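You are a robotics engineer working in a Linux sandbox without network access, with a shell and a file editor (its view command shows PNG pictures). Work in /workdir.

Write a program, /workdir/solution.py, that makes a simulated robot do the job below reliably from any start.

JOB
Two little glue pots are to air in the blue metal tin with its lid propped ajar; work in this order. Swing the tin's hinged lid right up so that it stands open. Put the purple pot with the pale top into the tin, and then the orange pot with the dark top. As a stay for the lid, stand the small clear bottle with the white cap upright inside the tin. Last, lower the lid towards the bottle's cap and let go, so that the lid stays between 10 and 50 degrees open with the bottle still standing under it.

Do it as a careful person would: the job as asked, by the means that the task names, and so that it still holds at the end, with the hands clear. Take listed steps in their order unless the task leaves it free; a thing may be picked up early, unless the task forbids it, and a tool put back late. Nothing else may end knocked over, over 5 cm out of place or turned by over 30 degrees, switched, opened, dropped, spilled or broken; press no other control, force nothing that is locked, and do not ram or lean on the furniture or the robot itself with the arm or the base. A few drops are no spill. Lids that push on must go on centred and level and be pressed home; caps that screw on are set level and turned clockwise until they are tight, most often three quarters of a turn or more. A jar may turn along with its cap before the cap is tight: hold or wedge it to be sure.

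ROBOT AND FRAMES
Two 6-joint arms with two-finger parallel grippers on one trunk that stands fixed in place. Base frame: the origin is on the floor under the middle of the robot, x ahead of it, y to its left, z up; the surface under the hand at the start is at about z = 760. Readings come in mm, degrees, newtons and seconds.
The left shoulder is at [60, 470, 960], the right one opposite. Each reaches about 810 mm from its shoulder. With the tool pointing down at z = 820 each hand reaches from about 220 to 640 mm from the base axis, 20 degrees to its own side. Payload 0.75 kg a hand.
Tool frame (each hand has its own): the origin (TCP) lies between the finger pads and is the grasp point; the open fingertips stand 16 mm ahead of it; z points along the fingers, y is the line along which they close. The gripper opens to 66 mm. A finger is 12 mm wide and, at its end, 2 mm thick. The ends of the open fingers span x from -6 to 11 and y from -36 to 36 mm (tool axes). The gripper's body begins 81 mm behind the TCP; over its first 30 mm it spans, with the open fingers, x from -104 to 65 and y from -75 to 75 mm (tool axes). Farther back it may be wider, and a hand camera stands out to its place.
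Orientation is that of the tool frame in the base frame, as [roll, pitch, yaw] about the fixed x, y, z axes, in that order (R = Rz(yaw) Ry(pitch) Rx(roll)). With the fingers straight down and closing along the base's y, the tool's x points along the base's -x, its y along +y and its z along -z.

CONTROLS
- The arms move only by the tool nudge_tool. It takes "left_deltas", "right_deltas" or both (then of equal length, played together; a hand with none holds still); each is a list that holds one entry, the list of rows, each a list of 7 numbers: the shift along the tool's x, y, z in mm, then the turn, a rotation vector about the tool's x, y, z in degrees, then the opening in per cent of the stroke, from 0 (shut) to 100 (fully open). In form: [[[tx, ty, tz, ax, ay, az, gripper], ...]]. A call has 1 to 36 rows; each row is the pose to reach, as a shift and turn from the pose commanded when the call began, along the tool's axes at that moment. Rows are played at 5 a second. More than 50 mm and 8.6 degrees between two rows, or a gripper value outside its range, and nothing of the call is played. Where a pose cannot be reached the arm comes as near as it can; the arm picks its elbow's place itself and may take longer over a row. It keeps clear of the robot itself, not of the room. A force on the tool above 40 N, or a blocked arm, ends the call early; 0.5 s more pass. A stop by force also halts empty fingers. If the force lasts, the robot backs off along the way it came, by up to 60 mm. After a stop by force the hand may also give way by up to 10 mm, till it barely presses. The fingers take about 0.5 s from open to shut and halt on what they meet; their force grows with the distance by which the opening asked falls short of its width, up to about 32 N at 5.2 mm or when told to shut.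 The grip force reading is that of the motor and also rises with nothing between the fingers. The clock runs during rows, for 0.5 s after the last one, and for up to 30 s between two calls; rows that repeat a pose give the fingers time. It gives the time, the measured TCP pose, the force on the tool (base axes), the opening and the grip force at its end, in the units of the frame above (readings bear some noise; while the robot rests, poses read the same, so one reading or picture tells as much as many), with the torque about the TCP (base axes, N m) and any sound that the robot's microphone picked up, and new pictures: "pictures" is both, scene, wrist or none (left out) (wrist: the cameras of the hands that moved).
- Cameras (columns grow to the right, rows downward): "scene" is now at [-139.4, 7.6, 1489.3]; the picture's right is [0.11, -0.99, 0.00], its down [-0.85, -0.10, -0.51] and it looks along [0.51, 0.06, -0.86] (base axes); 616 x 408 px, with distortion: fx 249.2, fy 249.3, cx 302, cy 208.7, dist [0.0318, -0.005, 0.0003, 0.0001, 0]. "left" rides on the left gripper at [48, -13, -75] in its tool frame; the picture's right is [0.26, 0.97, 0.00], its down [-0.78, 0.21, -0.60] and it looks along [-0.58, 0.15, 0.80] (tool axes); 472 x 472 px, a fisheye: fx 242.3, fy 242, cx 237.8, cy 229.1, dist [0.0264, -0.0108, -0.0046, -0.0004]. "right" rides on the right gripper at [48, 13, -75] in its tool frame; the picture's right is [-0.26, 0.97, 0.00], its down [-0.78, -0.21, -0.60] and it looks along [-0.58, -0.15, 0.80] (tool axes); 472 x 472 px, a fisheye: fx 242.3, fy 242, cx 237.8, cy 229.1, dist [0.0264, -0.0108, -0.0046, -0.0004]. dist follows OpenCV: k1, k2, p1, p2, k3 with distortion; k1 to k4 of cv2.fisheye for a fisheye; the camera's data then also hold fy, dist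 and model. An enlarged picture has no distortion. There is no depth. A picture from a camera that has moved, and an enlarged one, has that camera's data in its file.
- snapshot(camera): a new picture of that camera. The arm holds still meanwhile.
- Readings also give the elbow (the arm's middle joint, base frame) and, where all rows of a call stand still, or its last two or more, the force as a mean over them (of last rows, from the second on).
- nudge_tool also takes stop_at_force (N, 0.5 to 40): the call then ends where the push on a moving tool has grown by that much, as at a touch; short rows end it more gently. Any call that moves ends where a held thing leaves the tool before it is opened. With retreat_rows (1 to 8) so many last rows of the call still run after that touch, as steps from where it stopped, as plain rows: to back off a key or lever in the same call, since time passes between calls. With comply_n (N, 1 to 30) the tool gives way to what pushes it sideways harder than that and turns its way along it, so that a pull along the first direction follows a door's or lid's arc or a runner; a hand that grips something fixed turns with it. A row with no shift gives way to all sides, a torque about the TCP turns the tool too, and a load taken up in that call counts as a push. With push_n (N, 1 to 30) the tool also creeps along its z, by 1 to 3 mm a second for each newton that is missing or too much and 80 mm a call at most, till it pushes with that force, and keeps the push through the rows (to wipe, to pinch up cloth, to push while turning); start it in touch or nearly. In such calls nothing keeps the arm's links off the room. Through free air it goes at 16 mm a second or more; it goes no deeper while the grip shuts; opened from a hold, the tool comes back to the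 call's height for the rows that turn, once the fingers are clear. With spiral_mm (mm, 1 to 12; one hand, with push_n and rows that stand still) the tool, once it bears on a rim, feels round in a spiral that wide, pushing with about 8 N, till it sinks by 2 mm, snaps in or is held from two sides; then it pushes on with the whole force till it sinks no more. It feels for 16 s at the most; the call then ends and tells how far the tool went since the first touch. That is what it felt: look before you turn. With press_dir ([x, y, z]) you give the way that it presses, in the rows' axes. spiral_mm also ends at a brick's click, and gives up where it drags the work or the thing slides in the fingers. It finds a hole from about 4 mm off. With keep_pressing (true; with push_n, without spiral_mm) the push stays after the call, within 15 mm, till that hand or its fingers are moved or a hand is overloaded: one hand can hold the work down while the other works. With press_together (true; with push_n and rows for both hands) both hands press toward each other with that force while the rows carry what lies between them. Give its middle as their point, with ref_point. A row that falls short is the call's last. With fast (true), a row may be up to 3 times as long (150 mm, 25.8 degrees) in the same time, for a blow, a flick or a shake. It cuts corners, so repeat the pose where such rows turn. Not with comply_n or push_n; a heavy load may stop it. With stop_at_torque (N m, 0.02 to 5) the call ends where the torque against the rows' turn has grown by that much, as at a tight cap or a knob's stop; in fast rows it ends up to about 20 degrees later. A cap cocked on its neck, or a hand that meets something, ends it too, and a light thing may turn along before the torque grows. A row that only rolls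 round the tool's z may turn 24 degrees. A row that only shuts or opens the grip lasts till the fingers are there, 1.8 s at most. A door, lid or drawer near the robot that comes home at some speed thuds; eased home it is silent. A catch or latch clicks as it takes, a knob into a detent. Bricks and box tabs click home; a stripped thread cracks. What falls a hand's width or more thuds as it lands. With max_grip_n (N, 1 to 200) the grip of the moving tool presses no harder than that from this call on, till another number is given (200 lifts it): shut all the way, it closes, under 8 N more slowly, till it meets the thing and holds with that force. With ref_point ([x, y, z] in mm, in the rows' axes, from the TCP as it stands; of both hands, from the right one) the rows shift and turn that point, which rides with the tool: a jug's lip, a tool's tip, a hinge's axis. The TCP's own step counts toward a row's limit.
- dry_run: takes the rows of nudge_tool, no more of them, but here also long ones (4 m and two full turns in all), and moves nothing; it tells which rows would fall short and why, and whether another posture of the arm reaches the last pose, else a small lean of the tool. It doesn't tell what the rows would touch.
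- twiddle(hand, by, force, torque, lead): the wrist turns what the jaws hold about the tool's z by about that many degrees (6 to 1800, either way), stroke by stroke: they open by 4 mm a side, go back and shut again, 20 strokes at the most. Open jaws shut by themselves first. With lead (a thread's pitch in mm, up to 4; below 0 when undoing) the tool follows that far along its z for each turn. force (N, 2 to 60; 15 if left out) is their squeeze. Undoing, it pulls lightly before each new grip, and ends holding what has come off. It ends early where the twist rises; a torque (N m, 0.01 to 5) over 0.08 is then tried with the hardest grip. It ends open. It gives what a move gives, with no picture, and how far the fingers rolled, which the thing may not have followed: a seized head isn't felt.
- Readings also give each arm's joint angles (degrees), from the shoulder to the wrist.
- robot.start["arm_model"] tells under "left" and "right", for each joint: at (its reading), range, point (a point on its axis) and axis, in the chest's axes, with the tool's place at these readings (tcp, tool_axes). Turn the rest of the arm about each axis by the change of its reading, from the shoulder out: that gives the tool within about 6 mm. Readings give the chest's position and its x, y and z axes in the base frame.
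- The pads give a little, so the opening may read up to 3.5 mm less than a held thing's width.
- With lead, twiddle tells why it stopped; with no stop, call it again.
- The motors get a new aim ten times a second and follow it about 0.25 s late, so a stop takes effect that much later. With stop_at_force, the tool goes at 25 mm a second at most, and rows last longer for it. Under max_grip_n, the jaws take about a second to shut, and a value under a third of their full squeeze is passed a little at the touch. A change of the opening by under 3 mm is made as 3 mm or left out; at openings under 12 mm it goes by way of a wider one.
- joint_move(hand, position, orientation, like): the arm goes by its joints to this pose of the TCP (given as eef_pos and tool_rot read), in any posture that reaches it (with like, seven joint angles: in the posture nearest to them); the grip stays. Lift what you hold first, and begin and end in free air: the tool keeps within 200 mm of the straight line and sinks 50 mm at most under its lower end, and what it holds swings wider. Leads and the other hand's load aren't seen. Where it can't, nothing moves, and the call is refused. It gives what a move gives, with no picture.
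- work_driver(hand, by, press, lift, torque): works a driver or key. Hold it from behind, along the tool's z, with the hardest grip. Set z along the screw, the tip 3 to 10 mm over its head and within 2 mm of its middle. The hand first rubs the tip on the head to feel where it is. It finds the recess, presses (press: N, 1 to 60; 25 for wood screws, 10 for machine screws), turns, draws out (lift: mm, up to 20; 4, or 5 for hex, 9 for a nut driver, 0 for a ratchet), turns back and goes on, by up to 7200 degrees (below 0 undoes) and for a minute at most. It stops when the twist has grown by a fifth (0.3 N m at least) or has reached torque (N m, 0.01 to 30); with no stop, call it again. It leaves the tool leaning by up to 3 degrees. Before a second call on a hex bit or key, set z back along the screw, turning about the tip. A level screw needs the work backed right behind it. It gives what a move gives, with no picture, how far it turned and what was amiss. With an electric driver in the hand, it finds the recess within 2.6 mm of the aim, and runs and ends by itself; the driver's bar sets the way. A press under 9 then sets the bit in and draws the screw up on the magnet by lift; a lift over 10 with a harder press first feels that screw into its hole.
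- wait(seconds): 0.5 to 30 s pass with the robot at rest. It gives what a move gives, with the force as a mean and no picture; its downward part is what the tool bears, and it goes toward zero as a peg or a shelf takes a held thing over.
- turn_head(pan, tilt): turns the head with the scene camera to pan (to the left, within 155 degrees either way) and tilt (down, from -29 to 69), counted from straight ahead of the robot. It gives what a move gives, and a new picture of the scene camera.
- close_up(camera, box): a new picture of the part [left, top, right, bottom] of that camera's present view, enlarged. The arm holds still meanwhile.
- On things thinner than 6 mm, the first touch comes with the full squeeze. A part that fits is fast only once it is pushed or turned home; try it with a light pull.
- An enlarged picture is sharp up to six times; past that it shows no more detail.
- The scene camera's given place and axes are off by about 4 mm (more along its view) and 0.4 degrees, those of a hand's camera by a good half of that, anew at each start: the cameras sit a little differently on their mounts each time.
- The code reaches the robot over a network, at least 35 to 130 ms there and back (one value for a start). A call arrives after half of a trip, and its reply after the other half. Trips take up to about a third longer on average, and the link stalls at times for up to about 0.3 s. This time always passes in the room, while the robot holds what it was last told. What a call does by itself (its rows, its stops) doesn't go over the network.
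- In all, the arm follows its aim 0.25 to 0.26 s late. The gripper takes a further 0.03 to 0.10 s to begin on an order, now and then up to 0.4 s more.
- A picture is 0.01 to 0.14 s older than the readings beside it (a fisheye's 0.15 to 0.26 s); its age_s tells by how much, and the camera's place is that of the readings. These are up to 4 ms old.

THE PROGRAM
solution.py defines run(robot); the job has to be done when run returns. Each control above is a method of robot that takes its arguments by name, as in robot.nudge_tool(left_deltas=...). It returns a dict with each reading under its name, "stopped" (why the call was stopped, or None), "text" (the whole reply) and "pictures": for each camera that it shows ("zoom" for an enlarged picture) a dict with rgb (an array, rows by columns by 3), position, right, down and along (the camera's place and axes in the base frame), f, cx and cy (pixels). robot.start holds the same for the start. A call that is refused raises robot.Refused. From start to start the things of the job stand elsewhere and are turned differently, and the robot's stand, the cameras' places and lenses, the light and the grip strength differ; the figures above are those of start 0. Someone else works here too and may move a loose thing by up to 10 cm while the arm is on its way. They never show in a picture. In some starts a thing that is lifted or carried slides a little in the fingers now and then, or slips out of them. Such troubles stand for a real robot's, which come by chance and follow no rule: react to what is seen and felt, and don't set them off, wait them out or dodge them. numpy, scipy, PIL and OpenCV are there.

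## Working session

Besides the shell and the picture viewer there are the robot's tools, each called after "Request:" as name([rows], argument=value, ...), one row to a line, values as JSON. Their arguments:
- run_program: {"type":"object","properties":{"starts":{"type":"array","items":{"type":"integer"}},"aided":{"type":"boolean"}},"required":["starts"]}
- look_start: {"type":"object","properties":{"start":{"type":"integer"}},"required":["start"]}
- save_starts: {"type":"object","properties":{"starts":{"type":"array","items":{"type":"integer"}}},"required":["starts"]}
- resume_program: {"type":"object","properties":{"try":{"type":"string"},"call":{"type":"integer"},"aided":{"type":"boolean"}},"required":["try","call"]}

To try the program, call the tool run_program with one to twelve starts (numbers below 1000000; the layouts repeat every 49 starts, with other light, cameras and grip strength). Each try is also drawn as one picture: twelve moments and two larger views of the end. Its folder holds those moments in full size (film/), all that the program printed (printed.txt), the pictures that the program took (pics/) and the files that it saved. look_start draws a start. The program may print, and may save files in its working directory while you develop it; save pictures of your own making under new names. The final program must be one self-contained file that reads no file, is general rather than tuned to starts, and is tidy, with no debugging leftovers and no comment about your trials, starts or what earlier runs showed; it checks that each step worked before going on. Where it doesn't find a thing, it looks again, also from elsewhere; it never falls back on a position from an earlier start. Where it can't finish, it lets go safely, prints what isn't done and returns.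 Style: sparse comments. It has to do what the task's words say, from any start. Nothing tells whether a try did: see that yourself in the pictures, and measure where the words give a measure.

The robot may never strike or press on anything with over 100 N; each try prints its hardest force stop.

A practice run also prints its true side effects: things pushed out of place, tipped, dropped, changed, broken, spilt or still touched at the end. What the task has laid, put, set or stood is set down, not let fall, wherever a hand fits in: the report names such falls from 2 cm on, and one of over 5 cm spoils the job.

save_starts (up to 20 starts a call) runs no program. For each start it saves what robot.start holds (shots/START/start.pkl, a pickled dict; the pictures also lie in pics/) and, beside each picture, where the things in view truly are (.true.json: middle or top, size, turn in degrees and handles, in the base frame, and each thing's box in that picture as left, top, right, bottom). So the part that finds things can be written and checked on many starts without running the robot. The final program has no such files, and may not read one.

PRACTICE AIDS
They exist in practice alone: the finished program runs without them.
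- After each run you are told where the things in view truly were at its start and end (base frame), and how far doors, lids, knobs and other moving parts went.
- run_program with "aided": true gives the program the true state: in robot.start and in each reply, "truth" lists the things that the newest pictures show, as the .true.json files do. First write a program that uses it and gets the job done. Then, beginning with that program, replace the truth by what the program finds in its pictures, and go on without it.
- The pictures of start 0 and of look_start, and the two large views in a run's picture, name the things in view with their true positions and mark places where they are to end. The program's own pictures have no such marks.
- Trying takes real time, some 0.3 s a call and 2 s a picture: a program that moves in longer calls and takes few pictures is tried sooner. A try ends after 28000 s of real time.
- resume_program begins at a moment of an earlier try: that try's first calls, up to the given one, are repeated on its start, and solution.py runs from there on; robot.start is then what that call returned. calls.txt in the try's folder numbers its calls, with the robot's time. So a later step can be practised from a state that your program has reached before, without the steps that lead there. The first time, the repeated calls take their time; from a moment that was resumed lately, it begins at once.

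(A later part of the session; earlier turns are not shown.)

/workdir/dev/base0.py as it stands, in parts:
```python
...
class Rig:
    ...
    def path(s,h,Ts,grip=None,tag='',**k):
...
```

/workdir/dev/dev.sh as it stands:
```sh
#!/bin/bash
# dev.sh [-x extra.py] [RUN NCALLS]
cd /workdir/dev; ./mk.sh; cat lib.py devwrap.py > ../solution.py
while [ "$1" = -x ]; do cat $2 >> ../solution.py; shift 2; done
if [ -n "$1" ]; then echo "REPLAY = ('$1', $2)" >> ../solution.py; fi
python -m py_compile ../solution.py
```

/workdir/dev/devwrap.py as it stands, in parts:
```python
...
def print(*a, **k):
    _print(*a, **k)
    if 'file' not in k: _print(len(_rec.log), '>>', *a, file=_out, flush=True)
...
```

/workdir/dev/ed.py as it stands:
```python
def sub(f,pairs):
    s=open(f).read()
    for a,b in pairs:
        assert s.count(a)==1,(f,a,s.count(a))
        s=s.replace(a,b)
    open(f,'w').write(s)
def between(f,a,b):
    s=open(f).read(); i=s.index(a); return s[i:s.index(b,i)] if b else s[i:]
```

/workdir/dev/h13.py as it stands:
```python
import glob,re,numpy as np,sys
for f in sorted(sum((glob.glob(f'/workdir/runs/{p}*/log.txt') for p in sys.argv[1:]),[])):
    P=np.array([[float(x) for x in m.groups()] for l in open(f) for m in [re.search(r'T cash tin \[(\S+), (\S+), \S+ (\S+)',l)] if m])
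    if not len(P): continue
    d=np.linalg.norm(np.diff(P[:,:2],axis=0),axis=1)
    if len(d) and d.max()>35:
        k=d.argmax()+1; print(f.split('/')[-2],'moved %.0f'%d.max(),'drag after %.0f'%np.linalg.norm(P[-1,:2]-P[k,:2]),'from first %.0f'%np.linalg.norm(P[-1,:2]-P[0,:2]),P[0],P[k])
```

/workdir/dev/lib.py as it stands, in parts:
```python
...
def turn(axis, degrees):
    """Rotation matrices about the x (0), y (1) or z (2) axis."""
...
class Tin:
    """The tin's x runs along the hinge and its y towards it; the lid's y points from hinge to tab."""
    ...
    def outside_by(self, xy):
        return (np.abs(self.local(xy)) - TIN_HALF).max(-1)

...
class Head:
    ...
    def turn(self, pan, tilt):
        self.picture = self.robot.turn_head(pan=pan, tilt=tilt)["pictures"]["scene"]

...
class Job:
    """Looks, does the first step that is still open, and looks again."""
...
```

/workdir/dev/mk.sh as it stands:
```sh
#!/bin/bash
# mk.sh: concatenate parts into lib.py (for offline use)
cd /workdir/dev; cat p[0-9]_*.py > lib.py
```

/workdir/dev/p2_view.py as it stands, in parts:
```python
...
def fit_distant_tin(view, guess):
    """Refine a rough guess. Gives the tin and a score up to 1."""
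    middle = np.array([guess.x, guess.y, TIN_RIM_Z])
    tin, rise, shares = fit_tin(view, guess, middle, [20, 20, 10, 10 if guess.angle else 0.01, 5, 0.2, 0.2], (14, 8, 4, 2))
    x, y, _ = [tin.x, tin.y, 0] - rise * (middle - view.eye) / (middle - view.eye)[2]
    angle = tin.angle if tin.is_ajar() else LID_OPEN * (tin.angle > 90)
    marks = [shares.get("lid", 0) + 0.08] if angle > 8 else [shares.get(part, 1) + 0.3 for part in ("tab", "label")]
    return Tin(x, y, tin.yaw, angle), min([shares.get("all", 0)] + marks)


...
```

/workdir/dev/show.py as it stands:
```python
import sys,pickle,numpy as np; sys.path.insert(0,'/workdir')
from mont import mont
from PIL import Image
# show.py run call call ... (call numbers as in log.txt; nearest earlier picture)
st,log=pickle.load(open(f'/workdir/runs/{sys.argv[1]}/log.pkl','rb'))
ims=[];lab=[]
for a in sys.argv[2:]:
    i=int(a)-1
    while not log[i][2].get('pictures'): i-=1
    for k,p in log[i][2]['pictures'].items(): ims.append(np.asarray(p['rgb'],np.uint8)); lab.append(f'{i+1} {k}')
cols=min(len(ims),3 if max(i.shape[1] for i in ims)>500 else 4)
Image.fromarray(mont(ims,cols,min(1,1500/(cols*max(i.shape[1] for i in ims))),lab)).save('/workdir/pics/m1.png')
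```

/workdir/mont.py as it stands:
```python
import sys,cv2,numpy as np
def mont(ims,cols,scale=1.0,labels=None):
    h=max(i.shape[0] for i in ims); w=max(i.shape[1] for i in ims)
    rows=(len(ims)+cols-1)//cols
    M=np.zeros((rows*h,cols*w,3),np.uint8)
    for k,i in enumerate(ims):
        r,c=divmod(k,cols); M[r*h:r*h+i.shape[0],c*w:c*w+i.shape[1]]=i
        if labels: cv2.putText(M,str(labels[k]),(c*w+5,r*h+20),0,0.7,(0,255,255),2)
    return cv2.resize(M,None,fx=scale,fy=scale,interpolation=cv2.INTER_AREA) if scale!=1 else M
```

Request:
run_program(starts=[240,241,247,248,249,250,251,252,253,254,255,256], aided=true)

```text
start 240: the program ran to its end; ended at 346 s after 150 calls; force stops 0; side effects: none; picture: runs/023_start240/film.png
truly, at the start (base frame, mm): cash tin lid middle [421.0, -67.0, 832.0], turned to -0.0 degrees (shut 0.0, open 105.0); uv glue pot middle [331.0, -249.0, 769.0], turned 108.0 degrees; cash tin middle [420.0, -66.0, 795.0], turned 56.0 degrees; frame glue pot middle [344.0, -331.0, 769.0], turned 23.0 degrees; alcohol bottle middle [397.0, 137.0, 808.0], turned -157.0 degrees; lid middle [397.0, 137.0, 852.0], turned -157.0 degrees; screen heating plate plug middle [565.0, 220.0, 802.0], turned 90.0 degrees
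truly, at the end (base frame, mm): cash tin lid middle [403.0, -83.0, 862.0], turned to 19.6 degrees (shut 0.0, open 105.0); uv glue pot middle [406.0, -82.0, 773.0], turned 63.0 degrees; cash tin middle [406.0, -86.0, 795.0], turned 52.0 degrees; frame glue pot middle [393.0, -132.0, 773.0], turned 68.0 degrees; alcohol bottle middle [462.0, -41.0, 812.0], turned -138.0 degrees; nylon spudger middle [330.0, 650.0, 762.0], turned 90.0 degrees; opening pick middle [402.0, 650.0, 760.0], turned 90.0 degrees; uv curing lamp plug middle [565.0, 520.0, 802.0], turned 90.0 degrees; opening pick middle [402.0, 710.0, 760.0], turned 90.0 degrees; wireless charging pad plug middle [565.0, 370.0, 802.0], turned 90.0 degrees; steel screw dish middle [550.0, -400.0, 767.0], turned 90.0 degrees; ultrasonic bath plug middle [565.0, 710.0, 802.0], turned 90.0 degrees
truly, parts that move: cash tin lid turns from 0 (shut) to 105 (open) degrees: -0 at the start, -0 to 105 on the way, 19.6 at the end; parts box lid turns from 0 (shut) to 150 (open) degrees: -0 at the start, -0 to -0 on the way, -0 at the end; blower bulb slides from 0 (shut) to 14 (open) mm: -0 at the start, -0 to -0 on the way, -0 at the end; purple tweezers leg turns from 0 (shut) to 1 (open) degrees: -0 at the start, -0 to -0 on the way, -0 at the end; black swivel cap turns from 0 (shut) to 360 (open) degrees: -2.8 at the start, -2.8 to -2.8 on the way, -2.8 at the end
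Done: the lid rests on the bottle, 19 degrees open.

start 241: the program ran to its end; ended at 391 s after 160 calls; force stops 0; side effects: none; picture: runs/023_start241/film.png
truly, at the start (base frame, mm): cash tin lid middle [455.0, -107.0, 832.0], turned to -0.0 degrees (shut 0.0, open 105.0); uv glue pot middle [360.0, -291.0, 769.0], turned -151.0 degrees; cash tin middle [454.0, -106.0, 795.0], turned 63.0 degrees; frame glue pot middle [360.0, -360.0, 769.0], turned 32.0 degrees; alcohol bottle middle [408.0, 111.0, 808.0], turned 173.0 degrees; lid middle [408.0, 111.0, 852.0], turned 173.0 degrees; screen heating plate plug middle [565.0, 220.0, 802.0], turned 90.0 degrees
truly, at the end (base frame, mm): cash tin lid middle [450.0, -104.0, 862.0], turned to 20.0 degrees (shut 0.0, open 105.0); uv glue pot middle [432.0, -143.0, 773.0], turned 179.0 degrees; cash tin middle [454.0, -106.0, 795.0], turned 63.0 degrees; frame glue pot middle [474.0, -64.0, 773.0], turned 47.0 degrees; alcohol bottle middle [468.0, -111.0, 812.0], turned 159.0 degrees; nylon spudger middle [330.0, 650.0, 762.0], turned 90.0 degrees; opening pick middle [402.0, 650.0, 760.0], turned 90.0 degrees; uv curing lamp plug middle [565.0, 520.0, 802.0], turned 90.0 degrees; opening pick middle [402.0, 710.0, 760.0], turned 90.0 degrees; wireless charging pad plug middle [565.0, 370.0, 802.0], turned 90.0 degrees; steel screw dish middle [550.0, -400.0, 767.0], turned 90.0 degrees; ultrasonic bath plug middle [565.0, 710.0, 802.0], turned 90.0 degrees
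truly, parts that move: cash tin lid turns from 0 (shut) to 105 (open) degrees: -0 at the start, -0 to 105 on the way, 20 at the end; parts box lid turns from 0 (shut) to 150 (open) degrees: -0 at the start, -0 to -0 on the way, -0 at the end; blower bulb slides from 0 (shut) to 14 (open) mm: -0 at the start, -0 to -0 on the way, -0 at the end; steel tweezers leg turns from 0 (shut) to 1 (open) degrees: -0 at the start, -0 to -0 on the way, -0 at the end; purple tweezers leg turns from 0 (shut) to 1 (open) degrees: -0 at the start, -0 to -0 on the way, -0 at the end
Done: the lid rests on the bottle, 20 degrees open.

start 247: the program ran to its end; ended at 326 s after 141 calls; force stops 0; side effects: none; picture: runs/023_start247/film.png
truly, at the start (base frame, mm): cash tin lid middle [431.0, 41.0, 832.0], turned to -0.0 degrees (shut 0.0, open 105.0); uv glue pot middle [280.0, -92.0, 769.0], turned 142.0 degrees; cash tin middle [431.0, 42.0, 795.0], turned 0.0 degrees; frame glue pot middle [382.0, -260.0, 769.0], turned -112.0 degrees; alcohol bottle middle [414.0, 221.0, 808.0], turned 85.0 degrees; lid middle [414.0, 221.0, 852.0], turned 85.0 degrees; steel screw dish middle [550.0, -300.0, 767.0], turned 90.0 degrees
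truly, at the end (base frame, mm): cash tin lid middle [433.0, 42.0, 861.0], turned to 19.3 degrees (shut 0.0, open 105.0); uv glue pot middle [412.0, 5.0, 773.0], turned 157.0 degrees; cash tin middle [433.0, 38.0, 795.0], turned 0.0 degrees; frame glue pot middle [433.0, 58.0, 773.0], turned -127.0 degrees; alcohol bottle middle [362.0, 20.0, 812.0], turned 10.0 degrees; wireless charging pad plug middle [565.0, 470.0, 802.0], turned 90.0 degrees; uv curing lamp plug middle [565.0, 620.0, 802.0], turned 90.0 degrees; nylon spudger middle [330.0, 750.0, 762.0], turned 90.0 degrees; screen heating plate plug middle [565.0, 320.0, 802.0], turned 90.0 degrees; opening pick middle [402.0, 750.0, 760.0], turned 90.0 degrees
truly, parts that move: cash tin lid turns from 0 (shut) to 105 (open) degrees: -0 at the start, -0 to 105 on the way, 19.3 at the end; parts box lid turns from 0 (shut) to 150 (open) degrees: -0 at the start, -0 to -0 on the way, -0 at the end; blower bulb slides from 0 (shut) to 14 (open) mm: -0 at the start, -0 to -0 on the way, -0 at the end; black swivel cap turns from 0 (shut) to 360 (open) degrees: -2.8 at the start, -2.8 to -2.8 on the way, -2.8 at the end; purple tweezers leg turns from 0 (shut) to 1 (open) degrees: -0 at the start, -0 to -0 on the way, -0 at the end
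Done: the lid rests on the bottle, 19 degrees open.

start 248: the program ran to its end; ended at 314 s after 140 calls; force stops 0; side effects: none; picture: runs/023_start248/film.png
truly, at the start (base frame, mm): cash tin lid middle [427.0, -89.0, 832.0], turned to -0.0 degrees (shut 0.0, open 105.0); uv glue pot middle [395.0, -422.0, 769.0], turned 71.0 degrees; cash tin middle [428.0, -89.0, 795.0], turned -96.0 degrees; frame glue pot middle [391.0, -257.0, 769.0], turned 43.0 degrees; alcohol bottle middle [392.0, 73.0, 808.0], turned 73.0 degrees; uv curing lamp plug middle [565.0, 470.0, 802.0], turned 90.0 degrees; opening pick middle [402.0, 600.0, 760.0], turned 90.0 degrees; wireless charging pad plug middle [565.0, 320.0, 802.0], turned 90.0 degrees; nylon spudger middle [330.0, 600.0, 762.0], turned 90.0 degrees; ultrasonic bath plug middle [565.0, 660.0, 802.0], turned 90.0 degrees; opening pick middle [402.0, 660.0, 760.0], turned 90.0 degrees; uv curing lamp cord middle [637.0, 434.0, 778.0]; lid middle [392.0, 73.0, 852.0], turned 73.0 degrees; ultrasonic bath cord middle [649.0, 621.0, 777.0]
truly, at the end (base frame, mm): cash tin lid middle [429.0, -90.0, 857.0], turned to 16.5 degrees (shut 0.0, open 105.0); uv glue pot middle [408.0, -110.0, 773.0], turned 66.0 degrees; cash tin middle [427.0, -89.0, 795.0], turned -96.0 degrees; frame glue pot middle [431.0, -65.0, 773.0], turned 28.0 degrees; alcohol bottle middle [401.0, 0.0, 812.0], turned 73.0 degrees; nylon spudger middle [330.0, 600.0, 762.0], turned 90.0 degrees; opening pick middle [402.0, 600.0, 760.0], turned 90.0 degrees; opening pick middle [402.0, 660.0, 760.0], turned 90.0 degrees; uv curing lamp plug middle [565.0, 470.0, 802.0], turned 90.0 degrees; steel screw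 dish middle [550.0, -450.0, 767.0], turned 90.0 degrees; ultrasonic bath plug middle [565.0, 660.0, 802.0], turned 90.0 degrees; wireless charging pad plug middle [565.0, 320.0, 802.0], turned 90.0 degrees
truly, parts that move: cash tin lid turns from 0 (shut) to 105 (open) degrees: -0 at the start, -0 to 105 on the way, 16.5 at the end; parts box lid turns from 0 (shut) to 150 (open) degrees: -0 at the start, -0 to -0 on the way, -0 at the end; blower bulb slides from 0 (shut) to 14 (open) mm: -0 at the start, -0 to -0 on the way, -0 at the end; steel tweezers leg turns from 0 (shut) to 1 (open) degrees: -0 at the start, -0 to -0 on the way, -0 at the end
Done: the lid rests on the bottle, 17 degrees open.

start 249: the program ran to its end; ended at 437 s after 188 calls; force stops 0; side effects: none; picture: runs/023_start249/film.png
truly, at the start (base frame, mm): cash tin lid middle [456.0, 2.0, 832.0], turned to -0.0 degrees (shut 0.0, open 105.0); uv glue pot middle [332.0, -249.0, 769.0], turned 26.0 degrees; cash tin middle [456.0, 3.0, 795.0], turned 11.0 degrees; frame glue pot middle [464.0, -153.0, 769.0], turned 66.0 degrees; alcohol bottle middle [410.0, 148.0, 808.0], turned -165.0 degrees; lid middle [410.0, 148.0, 852.0], turned -165.0 degrees; screen heating plate plug middle [565.0, 220.0, 802.0], turned 90.0 degrees
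truly, at the end (base frame, mm): cash tin lid middle [457.0, 7.0, 868.0], turned to 24.3 degrees (shut 0.0, open 105.0); uv glue pot middle [440.0, -17.0, 773.0], turned 27.0 degrees; cash tin middle [459.0, 1.0, 795.0], turned 11.0 degrees; frame glue pot middle [478.0, 26.0, 773.0], turned 62.0 degrees; alcohol bottle middle [392.0, -10.0, 812.0], turned -156.0 degrees; nylon spudger middle [330.0, 650.0, 762.0], turned 90.0 degrees; opening pick middle [402.0, 650.0, 760.0], turned 90.0 degrees; uv curing lamp plug middle [565.0, 520.0, 802.0], turned 90.0 degrees; opening pick middle [402.0, 710.0, 760.0], turned 90.0 degrees; wireless charging pad plug middle [565.0, 370.0, 802.0], turned 90.0 degrees; steel screw dish middle [550.0, -400.0, 767.0], turned 90.0 degrees; ultrasonic bath plug middle [565.0, 710.0, 802.0], turned 90.0 degrees
truly, parts that move: cash tin lid turns from 0 (shut) to 105 (open) degrees: -0 at the start, -0 to 105 on the way, 24.3 at the end; parts box lid turns from 0 (shut) to 150 (open) degrees: -0 at the start, -0 to -0 on the way, -0 at the end; curing lamp lid turns from 0 (shut) to 105 (open) degrees: -0 at the start, -0 to -0 on the way, -0 at the end; black swivel cap turns from 0 (shut) to 360 (open) degrees: -2.8 at the start, -2.8 to -2.8 on the way, -2.8 at the end; blower bulb slides from 0 (shut) to 14 (open) mm: -0 at the start, -0 to -0 on the way, -0 at the end; purple tweezers leg turns from 0 (shut) to 1 (open) degrees: -0 at the start, -0 to -0 on the way, -0 at the end; parts box latch turns from 0 (shut) to 80 (open) degrees: -0 at the start, -0 to -0 on the way, -0 at the end; steel tweezers leg turns from 0 (shut) to 1 (open) degrees: -0 at the start, -0 to -0 on the way, -0 at the end
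Trying to put the orange pot into the tin: the tin is not where it was.
Done: the lid rests on the bottle, 24 degrees open.

start 250: the program ran to its end; ended at 306 s after 134 calls; force stops 0; side effects: none; picture: runs/023_start250/film.png
truly, at the start (base frame, mm): cash tin lid middle [423.0, -127.0, 832.0], turned to -0.0 degrees (shut 0.0, open 105.0); uv glue pot middle [325.0, -414.0, 769.0], turned 47.0 degrees; cash tin middle [424.0, -126.0, 795.0], turned -41.0 degrees; frame glue pot middle [428.0, -336.0, 769.0], turned 29.0 degrees; alcohol bottle middle [383.0, 99.0, 808.0], turned -19.0 degrees; uv curing lamp plug middle [565.0, 470.0, 802.0], turned 90.0 degrees; opening pick middle [401.0, 600.0, 760.0], turned 90.0 degrees; wireless charging pad plug middle [565.0, 320.0, 802.0], turned 90.0 degrees; nylon spudger middle [330.0, 600.0, 762.0], turned 90.0 degrees; ultrasonic bath plug middle [565.0, 660.0, 802.0], turned 90.0 degrees; opening pick middle [401.0, 660.0, 760.0], turned 90.0 degrees; uv curing lamp cord middle [637.0, 435.0, 778.0]; steel screw dish middle [550.0, -450.0, 767.0], turned 90.0 degrees; ultrasonic bath cord middle [649.0, 622.0, 777.0]
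truly, at the end (base frame, mm): cash tin lid middle [426.0, -124.0, 861.0], turned to 19.4 degrees (shut 0.0, open 105.0); uv glue pot middle [410.0, -138.0, 773.0], turned 48.0 degrees; cash tin middle [423.0, -127.0, 795.0], turned -41.0 degrees; frame glue pot middle [457.0, -155.0, 773.0], turned -8.0 degrees; alcohol bottle middle [361.0, -96.0, 812.0], turned -62.0 degrees; nylon spudger middle [330.0, 600.0, 762.0], turned 90.0 degrees; opening pick middle [401.0, 600.0, 760.0], turned 90.0 degrees; opening pick middle [401.0, 660.0, 760.0], turned 90.0 degrees; uv curing lamp plug middle [565.0, 470.0, 802.0], turned 90.0 degrees; steel screw dish middle [550.0, -450.0, 767.0], turned 90.0 degrees; ultrasonic bath plug middle [565.0, 660.0, 802.0], turned 90.0 degrees; wireless charging pad plug middle [565.0, 320.0, 802.0], turned 90.0 degrees
truly, parts that move: cash tin lid turns from 0 (shut) to 105 (open) degrees: -0 at the start, -0 to 105 on the way, 19.4 at the end; parts box lid turns from 0 (shut) to 150 (open) degrees: -0 at the start, -0 to -0 on the way, -0 at the end; blower bulb slides from 0 (shut) to 14 (open) mm: -0 at the start, -0 to -0 on the way, -0 at the end; purple tweezers leg turns from 0 (shut) to 1 (open) degrees: -0 at the start, -0 to -0 on the way, -0 at the end; black swivel cap turns from 0 (shut) to 360 (open) degrees: -2.8 at the start, -2.8 to -2.8 on the way, -2.8 at the end
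Done: the lid rests on the bottle, 19 degrees open.

start 251: the program ran to its end; ended at 304 s after 134 calls; force stops 0; side effects: none; picture: runs/023_start251/film.png
truly, at the start (base frame, mm): cash tin lid middle [425.0, -164.0, 832.0], turned to -0.0 degrees (shut 0.0, open 105.0); uv glue pot middle [323.0, -438.0, 769.0], turned -146.0 degrees; cash tin middle [424.0, -164.0, 795.0], turned 81.0 degrees; frame glue pot middle [364.0, -375.0, 769.0], turned -27.0 degrees; alcohol bottle middle [394.0, 43.0, 808.0], turned 139.0 degrees; uv curing lamp plug middle [565.0, 420.0, 802.0], turned 90.0 degrees; opening pick middle [402.0, 550.0, 760.0], turned 90.0 degrees; nylon spudger middle [330.0, 550.0, 762.0], turned 90.0 degrees; ultrasonic bath plug middle [565.0, 610.0, 802.0], turned 90.0 degrees; opening pick middle [402.0, 610.0, 760.0], turned 90.0 degrees; steel screw dish middle [550.0, -500.0, 767.0], turned 90.0 degrees; wireless charging pad plug middle [565.0, 270.0, 802.0], turned 90.0 degrees; uv curing lamp cord middle [637.0, 384.0, 778.0]; ultrasonic bath cord middle [649.0, 571.0, 777.0]
truly, at the end (base frame, mm): cash tin lid middle [420.0, -163.0, 861.0], turned to 19.3 degrees (shut 0.0, open 105.0); cash tin middle [424.0, -164.0, 795.0], turned 81.0 degrees; alcohol bottle middle [452.0, -100.0, 812.0], turned 124.0 degrees; nylon spudger middle [330.0, 550.0, 762.0], turned 90.0 degrees; opening pick middle [402.0, 550.0, 760.0], turned 90.0 degrees; opening pick middle [402.0, 610.0, 760.0], turned 90.0 degrees; uv curing lamp plug middle [565.0, 420.0, 802.0], turned 90.0 degrees; ultrasonic bath plug middle [565.0, 610.0, 802.0], turned 90.0 degrees; steel screw dish middle [550.0, -500.0, 767.0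], turned 90.0 degrees; glue spreader middle [430.0, 760.0, 763.0], turned 90.0 degrees
truly, parts that move: cash tin lid turns from 0 (shut) to 105 (open) degrees: -0 at the start, -0 to 105 on the way, 19.3 at the end; parts box lid turns from 0 (shut) to 150 (open) degrees: -0 at the start, -0 to -0 on the way, -0 at the end; purple tweezers leg turns from 0 (shut) to 1 (open) degrees: -0 at the start, -0 to -0 on the way, -0 at the end; blower bulb slides from 0 (shut) to 14 (open) mm: -0 at the start, -0 to -0 on the way, -0 at the end; black swivel cap turns from 0 (shut) to 360 (open) degrees: -2.8 at the start, -2.8 to -2.8 on the way, -2.8 at the end
Done: the lid rests on the bottle, 18 degrees open.

start 252: the program ran to its end; ended at 373 s after 160 calls; force stops 0; side effects: none; picture: runs/023_start252/film.png
truly, at the start (base frame, mm): cash tin lid middle [429.0, -28.0, 832.0], turned to -0.0 degrees (shut 0.0, open 105.0); uv glue pot middle [421.0, -211.0, 769.0], turned -61.0 degrees; cash tin middle [429.0, -27.0, 795.0], turned -12.0 degrees; frame glue pot middle [479.0, -333.0, 769.0], turned -94.0 degrees; alcohol bottle middle [382.0, 131.0, 808.0], turned -9.0 degrees; lid middle [382.0, 131.0, 852.0], turned -9.0 degrees
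truly, at the end (base frame, mm): cash tin lid middle [427.0, -27.0, 861.0], turned to 19.1 degrees (shut 0.0, open 105.0); uv glue pot middle [428.0, -29.0, 773.0], turned -77.0 degrees; cash tin middle [426.0, -31.0, 795.0], turned -12.0 degrees; frame glue pot middle [466.0, -57.0, 773.0], turned -96.0 degrees; alcohol bottle middle [379.0, -40.0, 812.0], turned 35.0 degrees; nylon spudger middle [330.0, 650.0, 762.0], turned 90.0 degrees; opening pick middle [402.0, 650.0, 760.0], turned 90.0 degrees; uv curing lamp plug middle [565.0, 520.0, 802.0], turned 90.0 degrees; opening pick middle [402.0, 710.0, 760.0], turned 90.0 degrees; wireless charging pad plug middle [565.0, 370.0, 802.0], turned 90.0 degrees; steel screw dish middle [550.0, -400.0, 767.0], turned 90.0 degrees; ultrasonic bath plug middle [565.0, 710.0, 802.0], turned 90.0 degrees
truly, parts that move: cash tin lid turns from 0 (shut) to 105 (open) degrees: -0 at the start, -0 to 105 on the way, 19.1 at the end; parts box lid turns from 0 (shut) to 150 (open) degrees: -0 at the start, -0 to -0 on the way, -0 at the end; purple tweezers leg turns from 0 (shut) to 1 (open) degrees: -0 at the start, -0 to -0 on the way, -0 at the end; curing lamp lid turns from 0 (shut) to 105 (open) degrees: -0 at the start, -0 to -0 on the way, -0 at the end; black swivel cap turns from 0 (shut) to 360 (open) degrees: -2.8 at the start, -2.8 to -2.8 on the way, -2.8 at the end; blower bulb slides from 0 (shut) to 14 (open) mm: -0 at the start, -0 to -0 on the way, -0 at the end
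Done: the lid rests on the bottle, 19 degrees open.

start 253: the program ran to its end; ended at 372 s after 159 calls; force stops 0; side effects: none; picture: runs/023_start253/film.png
truly, at the start (base frame, mm): cash tin lid middle [429.0, -72.0, 832.0], turned to -0.0 degrees (shut 0.0, open 105.0); uv glue pot middle [412.0, -400.0, 769.0], turned 52.0 degrees; cash tin middle [428.0, -73.0, 795.0], turned 136.0 degrees; frame glue pot middle [415.0, -280.0, 769.0], turned -76.0 degrees; alcohol bottle middle [403.0, 125.0, 808.0], turned 67.0 degrees; uv curing lamp plug middle [565.0, 520.0, 802.0], turned 90.0 degrees; wireless charging pad plug middle [565.0, 370.0, 802.0], turned 90.0 degrees; opening pick middle [402.0, 650.0, 760.0], turned 90.0 degrees; nylon spudger middle [330.0, 650.0, 762.0], turned 90.0 degrees; uv curing lamp cord middle [637.0, 484.0, 778.0]; lid middle [403.0, 125.0, 852.0], turned 67.0 degrees; ultrasonic bath plug middle [565.0, 710.0, 802.0], turned 90.0 degrees; opening pick middle [402.0, 710.0, 760.0], turned 90.0 degrees; screen heating plate plug middle [565.0, 220.0, 802.0], turned 90.0 degrees; wireless charging pad cord middle [638.0, 334.0, 778.0]
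truly, at the end (base frame, mm): cash tin lid middle [426.0, -76.0, 862.0], turned to 19.9 degrees (shut 0.0, open 105.0); uv glue pot middle [472.0, -90.0, 773.0], turned 23.0 degrees; cash tin middle [429.0, -73.0, 795.0], turned 137.0 degrees; frame glue pot middle [424.0, -44.0, 773.0], turned -81.0 degrees; alcohol bottle middle [374.0, 0.0, 812.0], turned 83.0 degrees; nylon spudger middle [330.0, 650.0, 762.0], turned 90.0 degrees; opening pick middle [402.0, 650.0, 760.0], turned 90.0 degrees; uv curing lamp plug middle [565.0, 520.0, 802.0], turned 90.0 degrees; opening pick middle [402.0, 710.0, 760.0], turned 90.0 degrees; wireless charging pad plug middle [565.0, 370.0, 802.0], turned 90.0 degrees; steel screw dish middle [550.0, -400.0, 767.0], turned 90.0 degrees; ultrasonic bath plug middle [565.0, 710.0, 802.0], turned 90.0 degrees
truly, parts that move: cash tin lid turns from 0 (shut) to 105 (open) degrees: -0 at the start, -0 to 105 on the way, 19.9 at the end; parts box lid turns from 0 (shut) to 150 (open) degrees: -0 at the start, -0 to -0 on the way, -0 at the end; blower bulb slides from 0 (shut) to 14 (open) mm: -0 at the start, -0 to -0 on the way, -0 at the end; purple tweezers leg turns from 0 (shut) to 1 (open) degrees: -0 at the start, -0 to -0 on the way, -0 at the end; black swivel cap turns from 0 (shut) to 360 (open) degrees: -2.8 at the start, -2.8 to -2.8 on the way, -2.8 at the end
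Done: the lid rests on the bottle, 20 degrees open.

start 254: the program ran to its end; ended at 336 s after 147 calls; force stops 0; side effects: none; picture: runs/023_start254/film.png
truly, at the start (base frame, mm): cash tin lid middle [458.0, 44.0, 832.0], turned to -0.0 degrees (shut 0.0, open 105.0); uv glue pot middle [277.0, -44.0, 769.0], turned 177.0 degrees; cash tin middle [459.0, 43.0, 795.0], turned -126.0 degrees; frame glue pot middle [341.0, -160.0, 769.0], turned -81.0 degrees; alcohol bottle middle [400.0, 230.0, 808.0], turned 90.0 degrees; lid middle [400.0, 230.0, 852.0], turned 90.0 degrees
truly, at the end (base frame, mm): cash tin lid middle [458.0, 44.0, 853.0], turned to 13.9 degrees (shut 0.0, open 105.0); cash tin middle [457.0, 45.0, 795.0], turned -125.0 degrees; frame glue pot middle [404.0, 1.0, 773.0], turned -80.0 degrees; alcohol bottle middle [411.0, 79.0, 812.0], turned 91.0 degrees; wireless charging pad plug middle [565.0, 470.0, 802.0], turned 90.0 degrees; uv curing lamp plug middle [565.0, 620.0, 802.0], turned 90.0 degrees; nylon spudger middle [330.0, 750.0, 762.0], turned 90.0 degrees; screen heating plate plug middle [565.0, 320.0, 802.0], turned 90.0 degrees; opening pick middle [402.0, 750.0, 760.0], turned 90.0 degrees
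truly, parts that move: cash tin lid turns from 0 (shut) to 105 (open) degrees: -0 at the start, -0 to 105 on the way, 13.9 at the end; parts box lid turns from 0 (shut) to 150 (open) degrees: -0 at the start, -0 to -0 on the way, -0 at the end; purple tweezers leg turns from 0 (shut) to 1 (open) degrees: -0 at the start, -0 to -0 on the way, -0 at the end; black swivel cap turns from 0 (shut) to 360 (open) degrees: -2.8 at the start, -2.8 to -2.8 on the way, -2.8 at the end; blower bulb slides from 0 (shut) to 14 (open) mm: -0 at the start, -0 to -0 on the way, -0 at the end
Done: the lid rests on the bottle, 14 degrees open.

start 255: the program ran to its end; ended at 428 s after 175 calls; force stops 0; side effects: none; picture: runs/023_start255/film.png
truly, at the start (base frame, mm): cash tin lid middle [447.0, -27.0, 832.0], turned to -0.0 degrees (shut 0.0, open 105.0); uv glue pot middle [303.0, -277.0, 769.0], turned 119.0 degrees; cash tin middle [447.0, -28.0, 795.0], turned 162.0 degrees; frame glue pot middle [346.0, -215.0, 769.0], turned 99.0 degrees; alcohol bottle middle [421.0, 131.0, 808.0], turned 101.0 degrees; lid middle [421.0, 131.0, 852.0], turned 101.0 degrees; screen heating plate plug middle [565.0, 220.0, 802.0], turned 90.0 degrees
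truly, at the end (base frame, mm): cash tin lid middle [446.0, -31.0, 857.0], turned to 16.6 degrees (shut 0.0, open 105.0); uv glue pot middle [400.0, -30.0, 773.0], turned -166.0 degrees; cash tin middle [447.0, -28.0, 795.0], turned 162.0 degrees; frame glue pot middle [452.0, -12.0, 773.0], turned 102.0 degrees; alcohol bottle middle [415.0, 18.0, 812.0], turned 102.0 degrees; nylon spudger middle [330.0, 650.0, 762.0], turned 90.0 degrees; opening pick middle [402.0, 650.0, 760.0], turned 90.0 degrees; uv curing lamp plug middle [565.0, 520.0, 802.0], turned 90.0 degrees; opening pick middle [402.0, 710.0, 760.0], turned 90.0 degrees; wireless charging pad plug middle [565.0, 370.0, 802.0], turned 90.0 degrees; steel screw dish middle [550.0, -400.0, 767.0], turned 90.0 degrees; ultrasonic bath plug middle [565.0, 710.0, 802.0], turned 90.0 degrees
truly, parts that move: cash tin lid turns from 0 (shut) to 105 (open) degrees: -0 at the start, -0 to 105 on the way, 16.6 at the end; parts box lid turns from 0 (shut) to 150 (open) degrees: -0 at the start, -0 to -0 on the way, -0 at the end; purple tweezers leg turns from 0 (shut) to 1 (open) degrees: -0 at the start, -0 to -0 on the way, -0 at the end; blower bulb slides from 0 (shut) to 14 (open) mm: -0 at the start, -0 to -0 on the way, -0 at the end; steel tweezers leg turns from 0 (shut) to 1 (open) degrees: -0 at the start, -0 to -0 on the way, -0 at the end; black swivel cap turns from 0 (shut) to 360 (open) degrees: -2.8 at the start, -2.8 to -2.8 on the way, -2.8 at the end
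Trying to put the purple pot into the tin: the purple pot is not where it should be.
Done: the lid rests on the bottle, 16 degrees open.

start 256: the program ran to its end; ended at 369 s after 158 calls; force stops 0; side effects: none; picture: runs/023_start256/film.png
truly, at the start (base frame, mm): cash tin lid middle [421.0, -82.0, 832.0], turned to -0.0 degrees (shut 0.0, open 105.0); uv glue pot middle [259.0, -291.0, 769.0], turned 2.0 degrees; cash tin middle [420.0, -81.0, 795.0], turned 63.0 degrees; frame glue pot middle [420.0, -355.0, 769.0], turned 48.0 degrees; alcohol bottle middle [385.0, 133.0, 808.0], turned 65.0 degrees; uv curing lamp plug middle [565.0, 520.0, 802.0], turned 90.0 degrees; wireless charging pad plug middle [565.0, 370.0, 802.0], turned 90.0 degrees; opening pick middle [402.0, 650.0, 760.0], turned 90.0 degrees; nylon spudger middle [330.0, 650.0, 762.0], turned 90.0 degrees; uv curing lamp cord middle [637.0, 484.0, 778.0]; ultrasonic bath plug middle [565.0, 710.0, 802.0], turned 90.0 degrees; lid middle [385.0, 133.0, 852.0], turned 65.0 degrees; opening pick middle [402.0, 710.0, 760.0], turned 90.0 degrees; screen heating plate plug middle [565.0, 220.0, 802.0], turned 90.0 degrees; wireless charging pad cord middle [638.0, 334.0, 778.0]; steel screw dish middle [550.0, -400.0, 767.0], turned 90.0 degrees
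truly, at the end (base frame, mm): cash tin lid middle [416.0, -81.0, 862.0], turned to 19.9 degrees (shut 0.0, open 105.0); uv glue pot middle [427.0, -111.0, 773.0], turned 2.0 degrees; cash tin middle [420.0, -83.0, 795.0], turned 63.0 degrees; frame glue pot middle [428.0, -62.0, 773.0], turned 93.0 degrees; alcohol bottle middle [464.0, -29.0, 812.0], turned 19.0 degrees; nylon spudger middle [330.0, 650.0, 762.0], turned 90.0 degrees; opening pick middle [402.0, 650.0, 760.0], turned 90.0 degrees; uv curing lamp plug middle [565.0, 520.0, 802.0], turned 90.0 degrees; wireless charging pad plug middle [565.0, 370.0, 802.0], turned 90.0 degrees; opening pick middle [402.0, 710.0, 760.0], turned 90.0 degrees; steel screw dish middle [550.0, -400.0, 767.0], turned 90.0 degrees
truly, parts that move: cash tin lid turns from 0 (shut) to 105 (open) degrees: -0 at the start, -0 to 105 on the way, 19.9 at the end; parts box lid turns from 0 (shut) to 150 (open) degrees: -0 at the start, -0 to -0 on the way, -0 at the end; blower bulb slides from 0 (shut) to 14 (open) mm: -0 at the start, -0 to -0 on the way, -0 at the end; black swivel cap turns from 0 (shut) to 360 (open) degrees: -2.8 at the start, -2.8 to -2.8 on the way, -2.8 at the end; purple tweezers leg turns from 0 (shut) to 1 (open) degrees: -0 at the start, -0 to -0 on the way, -0 at the end
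Trying to put the bottle into the tin: the left hand has lost its hold.
Done: the lid rests on the bottle, 20 degrees open.
```

```bash
cd /workdir/runs && for s in 249 255 256; do echo == $s; grep -B9 -A9 ">> Trying" 023_start$s/log.txt | cut -c1-200; done; grep -h "slide\|>>" 023_start24[01]/log.txt; cd ../dev; python h13.py 023
```

```text
== 249
107 spot orange pot 0.81 [ 457.1 -154.   760. ] False
109 spot orange pot 0.60 [ 456.4 -156.   760. ] False
110 at thing [0.4 1.6 0.5]
111 width 32.70
112   T frame glue pot [464.0, -153.0, 825.0]  0
113   T frame glue pot [450.0, 42.0, 866.0]  0
114 wrist tin Tin(445.3,1.7,9.9,105.0) 2.05 all=0.63
115 scene tin Tin(450.0,2.8,10.8,105.0) 0.78
116 scene tin Tin(450.2,4.1,10.3,0.0) 0.95
116 >> Trying to put the orange pot into the tin: the tin is not where it was.
117   T frame glue pot [450.0, 43.0, 867.0]  0
117 scene tin Tin(449.5,3.6,10.3,0.0) 0.79
118 scene tin Tin(450.0,3.7,10.2,0.0) 0.97
119   T frame glue pot [443.0, -175.0, 827.0]  0
120   T frame glue pot [443.0, -176.0, 777.0]  0
121   T frame glue pot [442.0, -176.0, 769.0]  0
121 at floor [ 0.1  0.6 -0.8] 32.70
125 spot orange pot 0.94 [ 435.  -178.3  760. ] False
128 scene tin Tin(449.2,2.5,10.5,105.0) 0.78
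== 255
62 spot purple pot 0.96 [ 300.2 -275.8  760. ] False
63 spot orange pot 1.00 [ 342.5 -213.6  760. ] False
64 spot bottle 1.00 [416. 132. 760.] False
64 NEXT put the purple pot into the tin
64 carry purple pot right 12.91 [ 296.5 -269.4  777.6  120.   -30.     0. ] [386.3 -27.3 781.6 150.  -30.    0. ] 6 888.82
65   T uv glue pot [272.0, -318.0, 769.0]  0
66   T uv glue pot [267.0, -325.0, 769.0]  0
66 fallen purple pot 0.34 [ 243.3 -349.8  760. ] 0.00 0.07
66 fit purple pot 0.18 [ 243.3 -349.8  760. ] 0.00 0.07
66 >> Trying to put the purple pot into the tin: the purple pot is not where it should be.
67   T uv glue pot [263.0, -330.0, 769.0]  0
69 scene tin Tin(441.1,-28.0,162.2,105.0) 0.86
70 spot purple pot 0.88 [ 260.6 -328.7  760. ] False
71 spot orange pot 1.00 [ 342.5 -213.6  760. ] False
72 spot bottle 1.00 [416. 132. 760.] False
72 NEXT put the purple pot into the tin
72 carry purple pot right 12.47 [ 262.5 -321.6  777.6   75.   -30.     0. ] [386.4 -27.7 781.6 150.  -30.    0. ] 8 888.55
74 spot purple pot 0.98 [ 260.7 -328.7  760. ] False
76 spot purple pot 0.99 [ 260.8 -329.   760. ] False
== 256
106 spot bottle 1.00 [386.3 136.9 760. ] False
106 NEXT put the bottle into the tin
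106 carry bottle left 6.09 [387.5 141.6 818.8  75.  -30.    0. ] [467.6 -19.6 822.8  90.  -30.    0. ] 4 924.88
108 fit bottle 1.00 [386.4 136.9 760. ] 0.00 -0.00
110 fit bottle 1.00 [385.7 136.9 760. ] 0.00 0.03
111 at thing [0.2 0.8 0.7]
113 width 32.40
114   # nudge_tool ['stopped in row 7 (left hand): the held thing left the tool; the commanded pose is now the measured one']
114   T alcohol bottle [385.0, 134.0, 811.0]  1
114 >> Trying to put the bottle into the tin: the left hand has lost its hold.
115   T alcohol bottle [384.0, 134.0, 808.0]  0
120 scene tin Tin(420.8,-76.4,62.9,105.0) 0.85
121 scene tin Tin(420.9,-76.3,62.9,105.0) 0.89
122 spot bottle 1.00 [385.4 138.1 760. ] False
122 NEXT put the bottle into the tin
122 carry bottle left 5.78 [386.3 137.5 822.1 -30.   28.    0. ] [467.9 -25.4 826.1 -75.   28.    0. ] 5 927.74
124 fit bottle 0.92 [385.2 137.5 760. ] 0.00 -0.65
126 fit bottle 0.92 [385.2 137.7 760. ] 0.00 -5.30
127 at thing [-0.5  0.4  1.2]
45 slide [402.4 -88. ]
150 >> Done: the lid rests on the bottle, 19 degrees open.
160 >> Done: the lid rests on the bottle, 20 degrees open.
```

```bash
cd /workdir/dev && python show.py 023_start249 114 115 116 118 128 129; grep "scene tin\|wrist tin\|T cash" ../runs/023_start249/log.txt | cut -c1-120
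```

```text
1   T cash tin lid -0.00
1   T cash tin [456.0, 3.0, 795.0] 11.00 0
41 scene tin Tin(449.8,0.7,10.6,0.0) 0.92
64 scene tin Tin(450.0,0.9,10.6,0.0) 1.02
69 wrist tin Tin(450.1,4.9,10.4,0.0) 0.50 all=1.00
71 wrist tin Tin(450.2,4.0,10.2,0.0) 0.65 all=0.96
74   T cash tin lid 51.90
74   T cash tin [457.0, 3.0, 795.0] 11.00 0
75   T cash tin lid 105.00
75   T cash tin [457.0, 4.0, 795.0] 11.00 0
81 scene tin Tin(449.2,2.6,10.4,105.0) 0.88
93 wrist tin Tin(450.5,4.9,10.4,105.0) -0.10 all=0.79
103 scene tin Tin(449.1,3.0,10.2,105.0) 0.93
114 wrist tin Tin(445.3,1.7,9.9,105.0) 2.05 all=0.63
115 scene tin Tin(450.0,2.8,10.8,105.0) 0.78
116 scene tin Tin(450.2,4.1,10.3,0.0) 0.95
117 scene tin Tin(449.5,3.6,10.3,0.0) 0.79
118 scene tin Tin(450.0,3.7,10.2,0.0) 0.97
128 scene tin Tin(449.2,2.5,10.5,105.0) 0.78
129 scene tin Tin(449.2,2.3,10.6,105.0) 0.84
140 wrist tin Tin(451.2,6.1,10.2,105.0) 1.09 all=0.84
150 scene tin Tin(448.9,2.6,10.4,105.0) 0.92
162 wrist tin Tin(449.8,3.4,10.3,105.0) 0.30 all=1.00
172 scene tin Tin(449.2,2.5,10.5,105.0) 0.84
173 scene tin Tin(449.3,2.0,10.6,105.0) 0.89
176 wrist tin Tin(449.0,-1.0,10.4,105.0) -2.28 all=0.95
178 wrist tin Tin(449.7,-0.6,10.5,105.0) -2.07 all=0.98
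181   T cash tin lid 51.30
182   T cash tin lid 24.30
182   T cash tin [458.0, 1.0, 795.0] 11.00 0
183   T cash tin [459.0, 1.0, 795.0] 11.00 0
188 scene tin Tin(452.2,-1.4,10.6,24.5) 0.99
```

View /workdir/pics/m1.png

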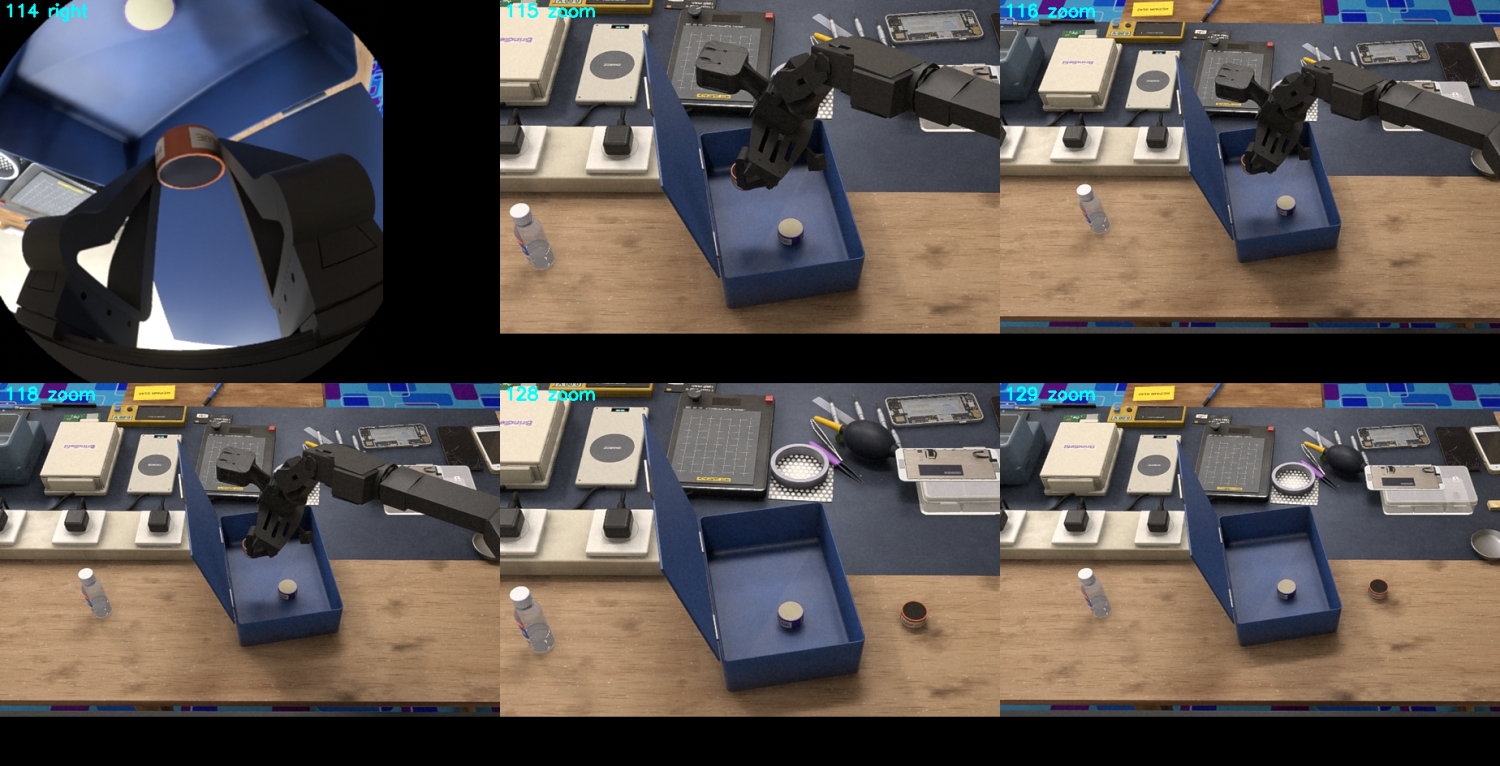

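```bash
cd /workdir/dev && cat > /tmp/e.py <<'E'
import sys; sys.path.insert(0,'/workdir/dev')
from ed import *
sub('p2_view.py',[
('''    marks = [shares.get("lid", 0) + 0.08] if angle > 8 else [shares.get(part, 1) + 0.3 for part in ("tab", "label")]
    return Tin(x, y, tin.yaw, angle), min([shares.get("all", 0)] + marks)
''','''    marks = [shares.get("lid", 0) + 0.08] if angle > 8 else [shares[part] + 0.3 for part in ("tab", "label") if part in shares]
    return Tin(x, y, tin.yaw, angle), min(shares.get("all", 0), min(marks, default=0))
''')])
E
python /tmp/e.py; ./dev.sh; cat > h15.py <<'E'
import glob,re,numpy as np,sys
rows=[];w=[]
for f in sorted(sum((glob.glob(f'/workdir/runs/{p}*/log.txt') for p in sys.argv[1:]),[])):
    L=open(f).read().split('\n')
    for i,l in enumerate(L):
        m=re.match(r'(\d+) scene tin Tin\((.*)\) (\S+)',l)
        if m:
            nxt=next((x for x in L[i+1:] if '  T ' not in x),'')
            if 'scene tin' not in nxt: rows.append((float(m.group(3)),f.split('/')[-2],m.group(1),m.group(2)))
        m=re.match(r'(\d+) wrist tin Tin\((.*)\) (\S+) all=(\S+)',l)
        if m: w.append((float(m.group(4)),f.split('/')[-2],m.group(1),m.group(2)))
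rows.sort(); w.sort()
print(len(rows)); [print(r) for r in rows[:10]]
print(len(w)); [print(r) for r in w[:16]]
E
python h15.py 021 022 023
```

```text
247
(0.81, '021_start234', '196', '411.5,-125.7,58.3,105.0')
(0.81, '021_start237', '59', '462.4,-112.6,161.3,88.9')
(0.84, '021_start237', '194', '462.3,-112.7,161.2,89.3')
(0.84, '023_start249', '129', '449.2,2.3,10.6,105.0')
(0.85, '021_start237', '157', '462.2,-112.5,161.3,89.0')
(0.85, '021_start237', '179', '462.2,-112.5,161.3,89.1')
(0.85, '021_start237', '231', '462.2,-112.5,161.3,89.1')
(0.85, '023_start256', '83', '420.8,-76.4,62.9,105.0')
(0.86, '021_start234', '135', '411.5,-125.8,57.5,105.0')
(0.86, '021_start237', '172', '462.2,-112.5,161.3,89.0')
221
(0.08, '022_start240', '47', '420.1,-69.5,55.0,-0.0')
(0.28, '022_start241', '70', '448.1,-101.4,62.9,-0.0')
(0.29, '021_start231', '49', '406.5,-71.8,61.6,-0.0')
(0.33, '022_start239', '63', '445.5,-103.4,18.3,-0.0')
(0.37, '021_start237', '66', '470.8,-108.6,161.8,87.8')
(0.42, '021_start237', '197', '464.7,-112.3,161.0,89.7')
(0.45, '021_start237', '76', '462.5,-111.6,161.7,88.8')
(0.46, '021_start237', '153', '466.4,-107.9,161.7,89.4')
(0.5, '021_start237', '175', '460.4,-112.0,161.3,89.2')
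(0.58, '021_start237', '64', '464.5,-109.3,161.4,88.5')
(0.61, '021_start237', '219', '463.7,-108.9,161.1,88.4')
(0.62, '021_start237', '182', '462.7,-111.1,161.0,88.9')
(0.63, '023_start249', '114', '445.3,1.7,9.9,105.0')
(0.65, '021_start237', '204', '466.1,-111.5,161.7,89.0')
(0.68, '021_start237', '184', '462.9,-111.9,161.1,89.0')
(0.7, '021_start237', '206', '468.1,-113.2,161.6,88.1')
```

```bash
cd /workdir/dev && cat > x_slide.py <<'E'

# practice only: pretend that the tin first stood elsewhere, to exercise a long slide
_ep = Job.easier_place
def _easier(self):
    if self.tries["slide"]: return None
    feet = np.array([t.foot[:2] for t in self.things if t.foot is not None])
    here = np.array([self.tin.x, self.tin.y]); rng = np.random.default_rng(int(abs(self.tin.x) * 1000))
    for a in rng.uniform(100, 260, 40):
        place = here + 85 * turn(2, a)[:2, 0]
        if place[0] > 385 and (self.tin.outside_by(feet[:, None] - np.linspace(0, place - here, 5)[1:]) > 35).all(): return place
Job.easier_place = _easier
E
sed -i "s/^def _WHICH.*/def _WHICH(job): return ['purple pot', 'orange pot'][int(abs(job.hands[0].mount[0, 3]) * 1000) % 2]/" x_tip.py
./dev.sh -x x_slide.py -x x_tip.py
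```

```text
(no output)
```

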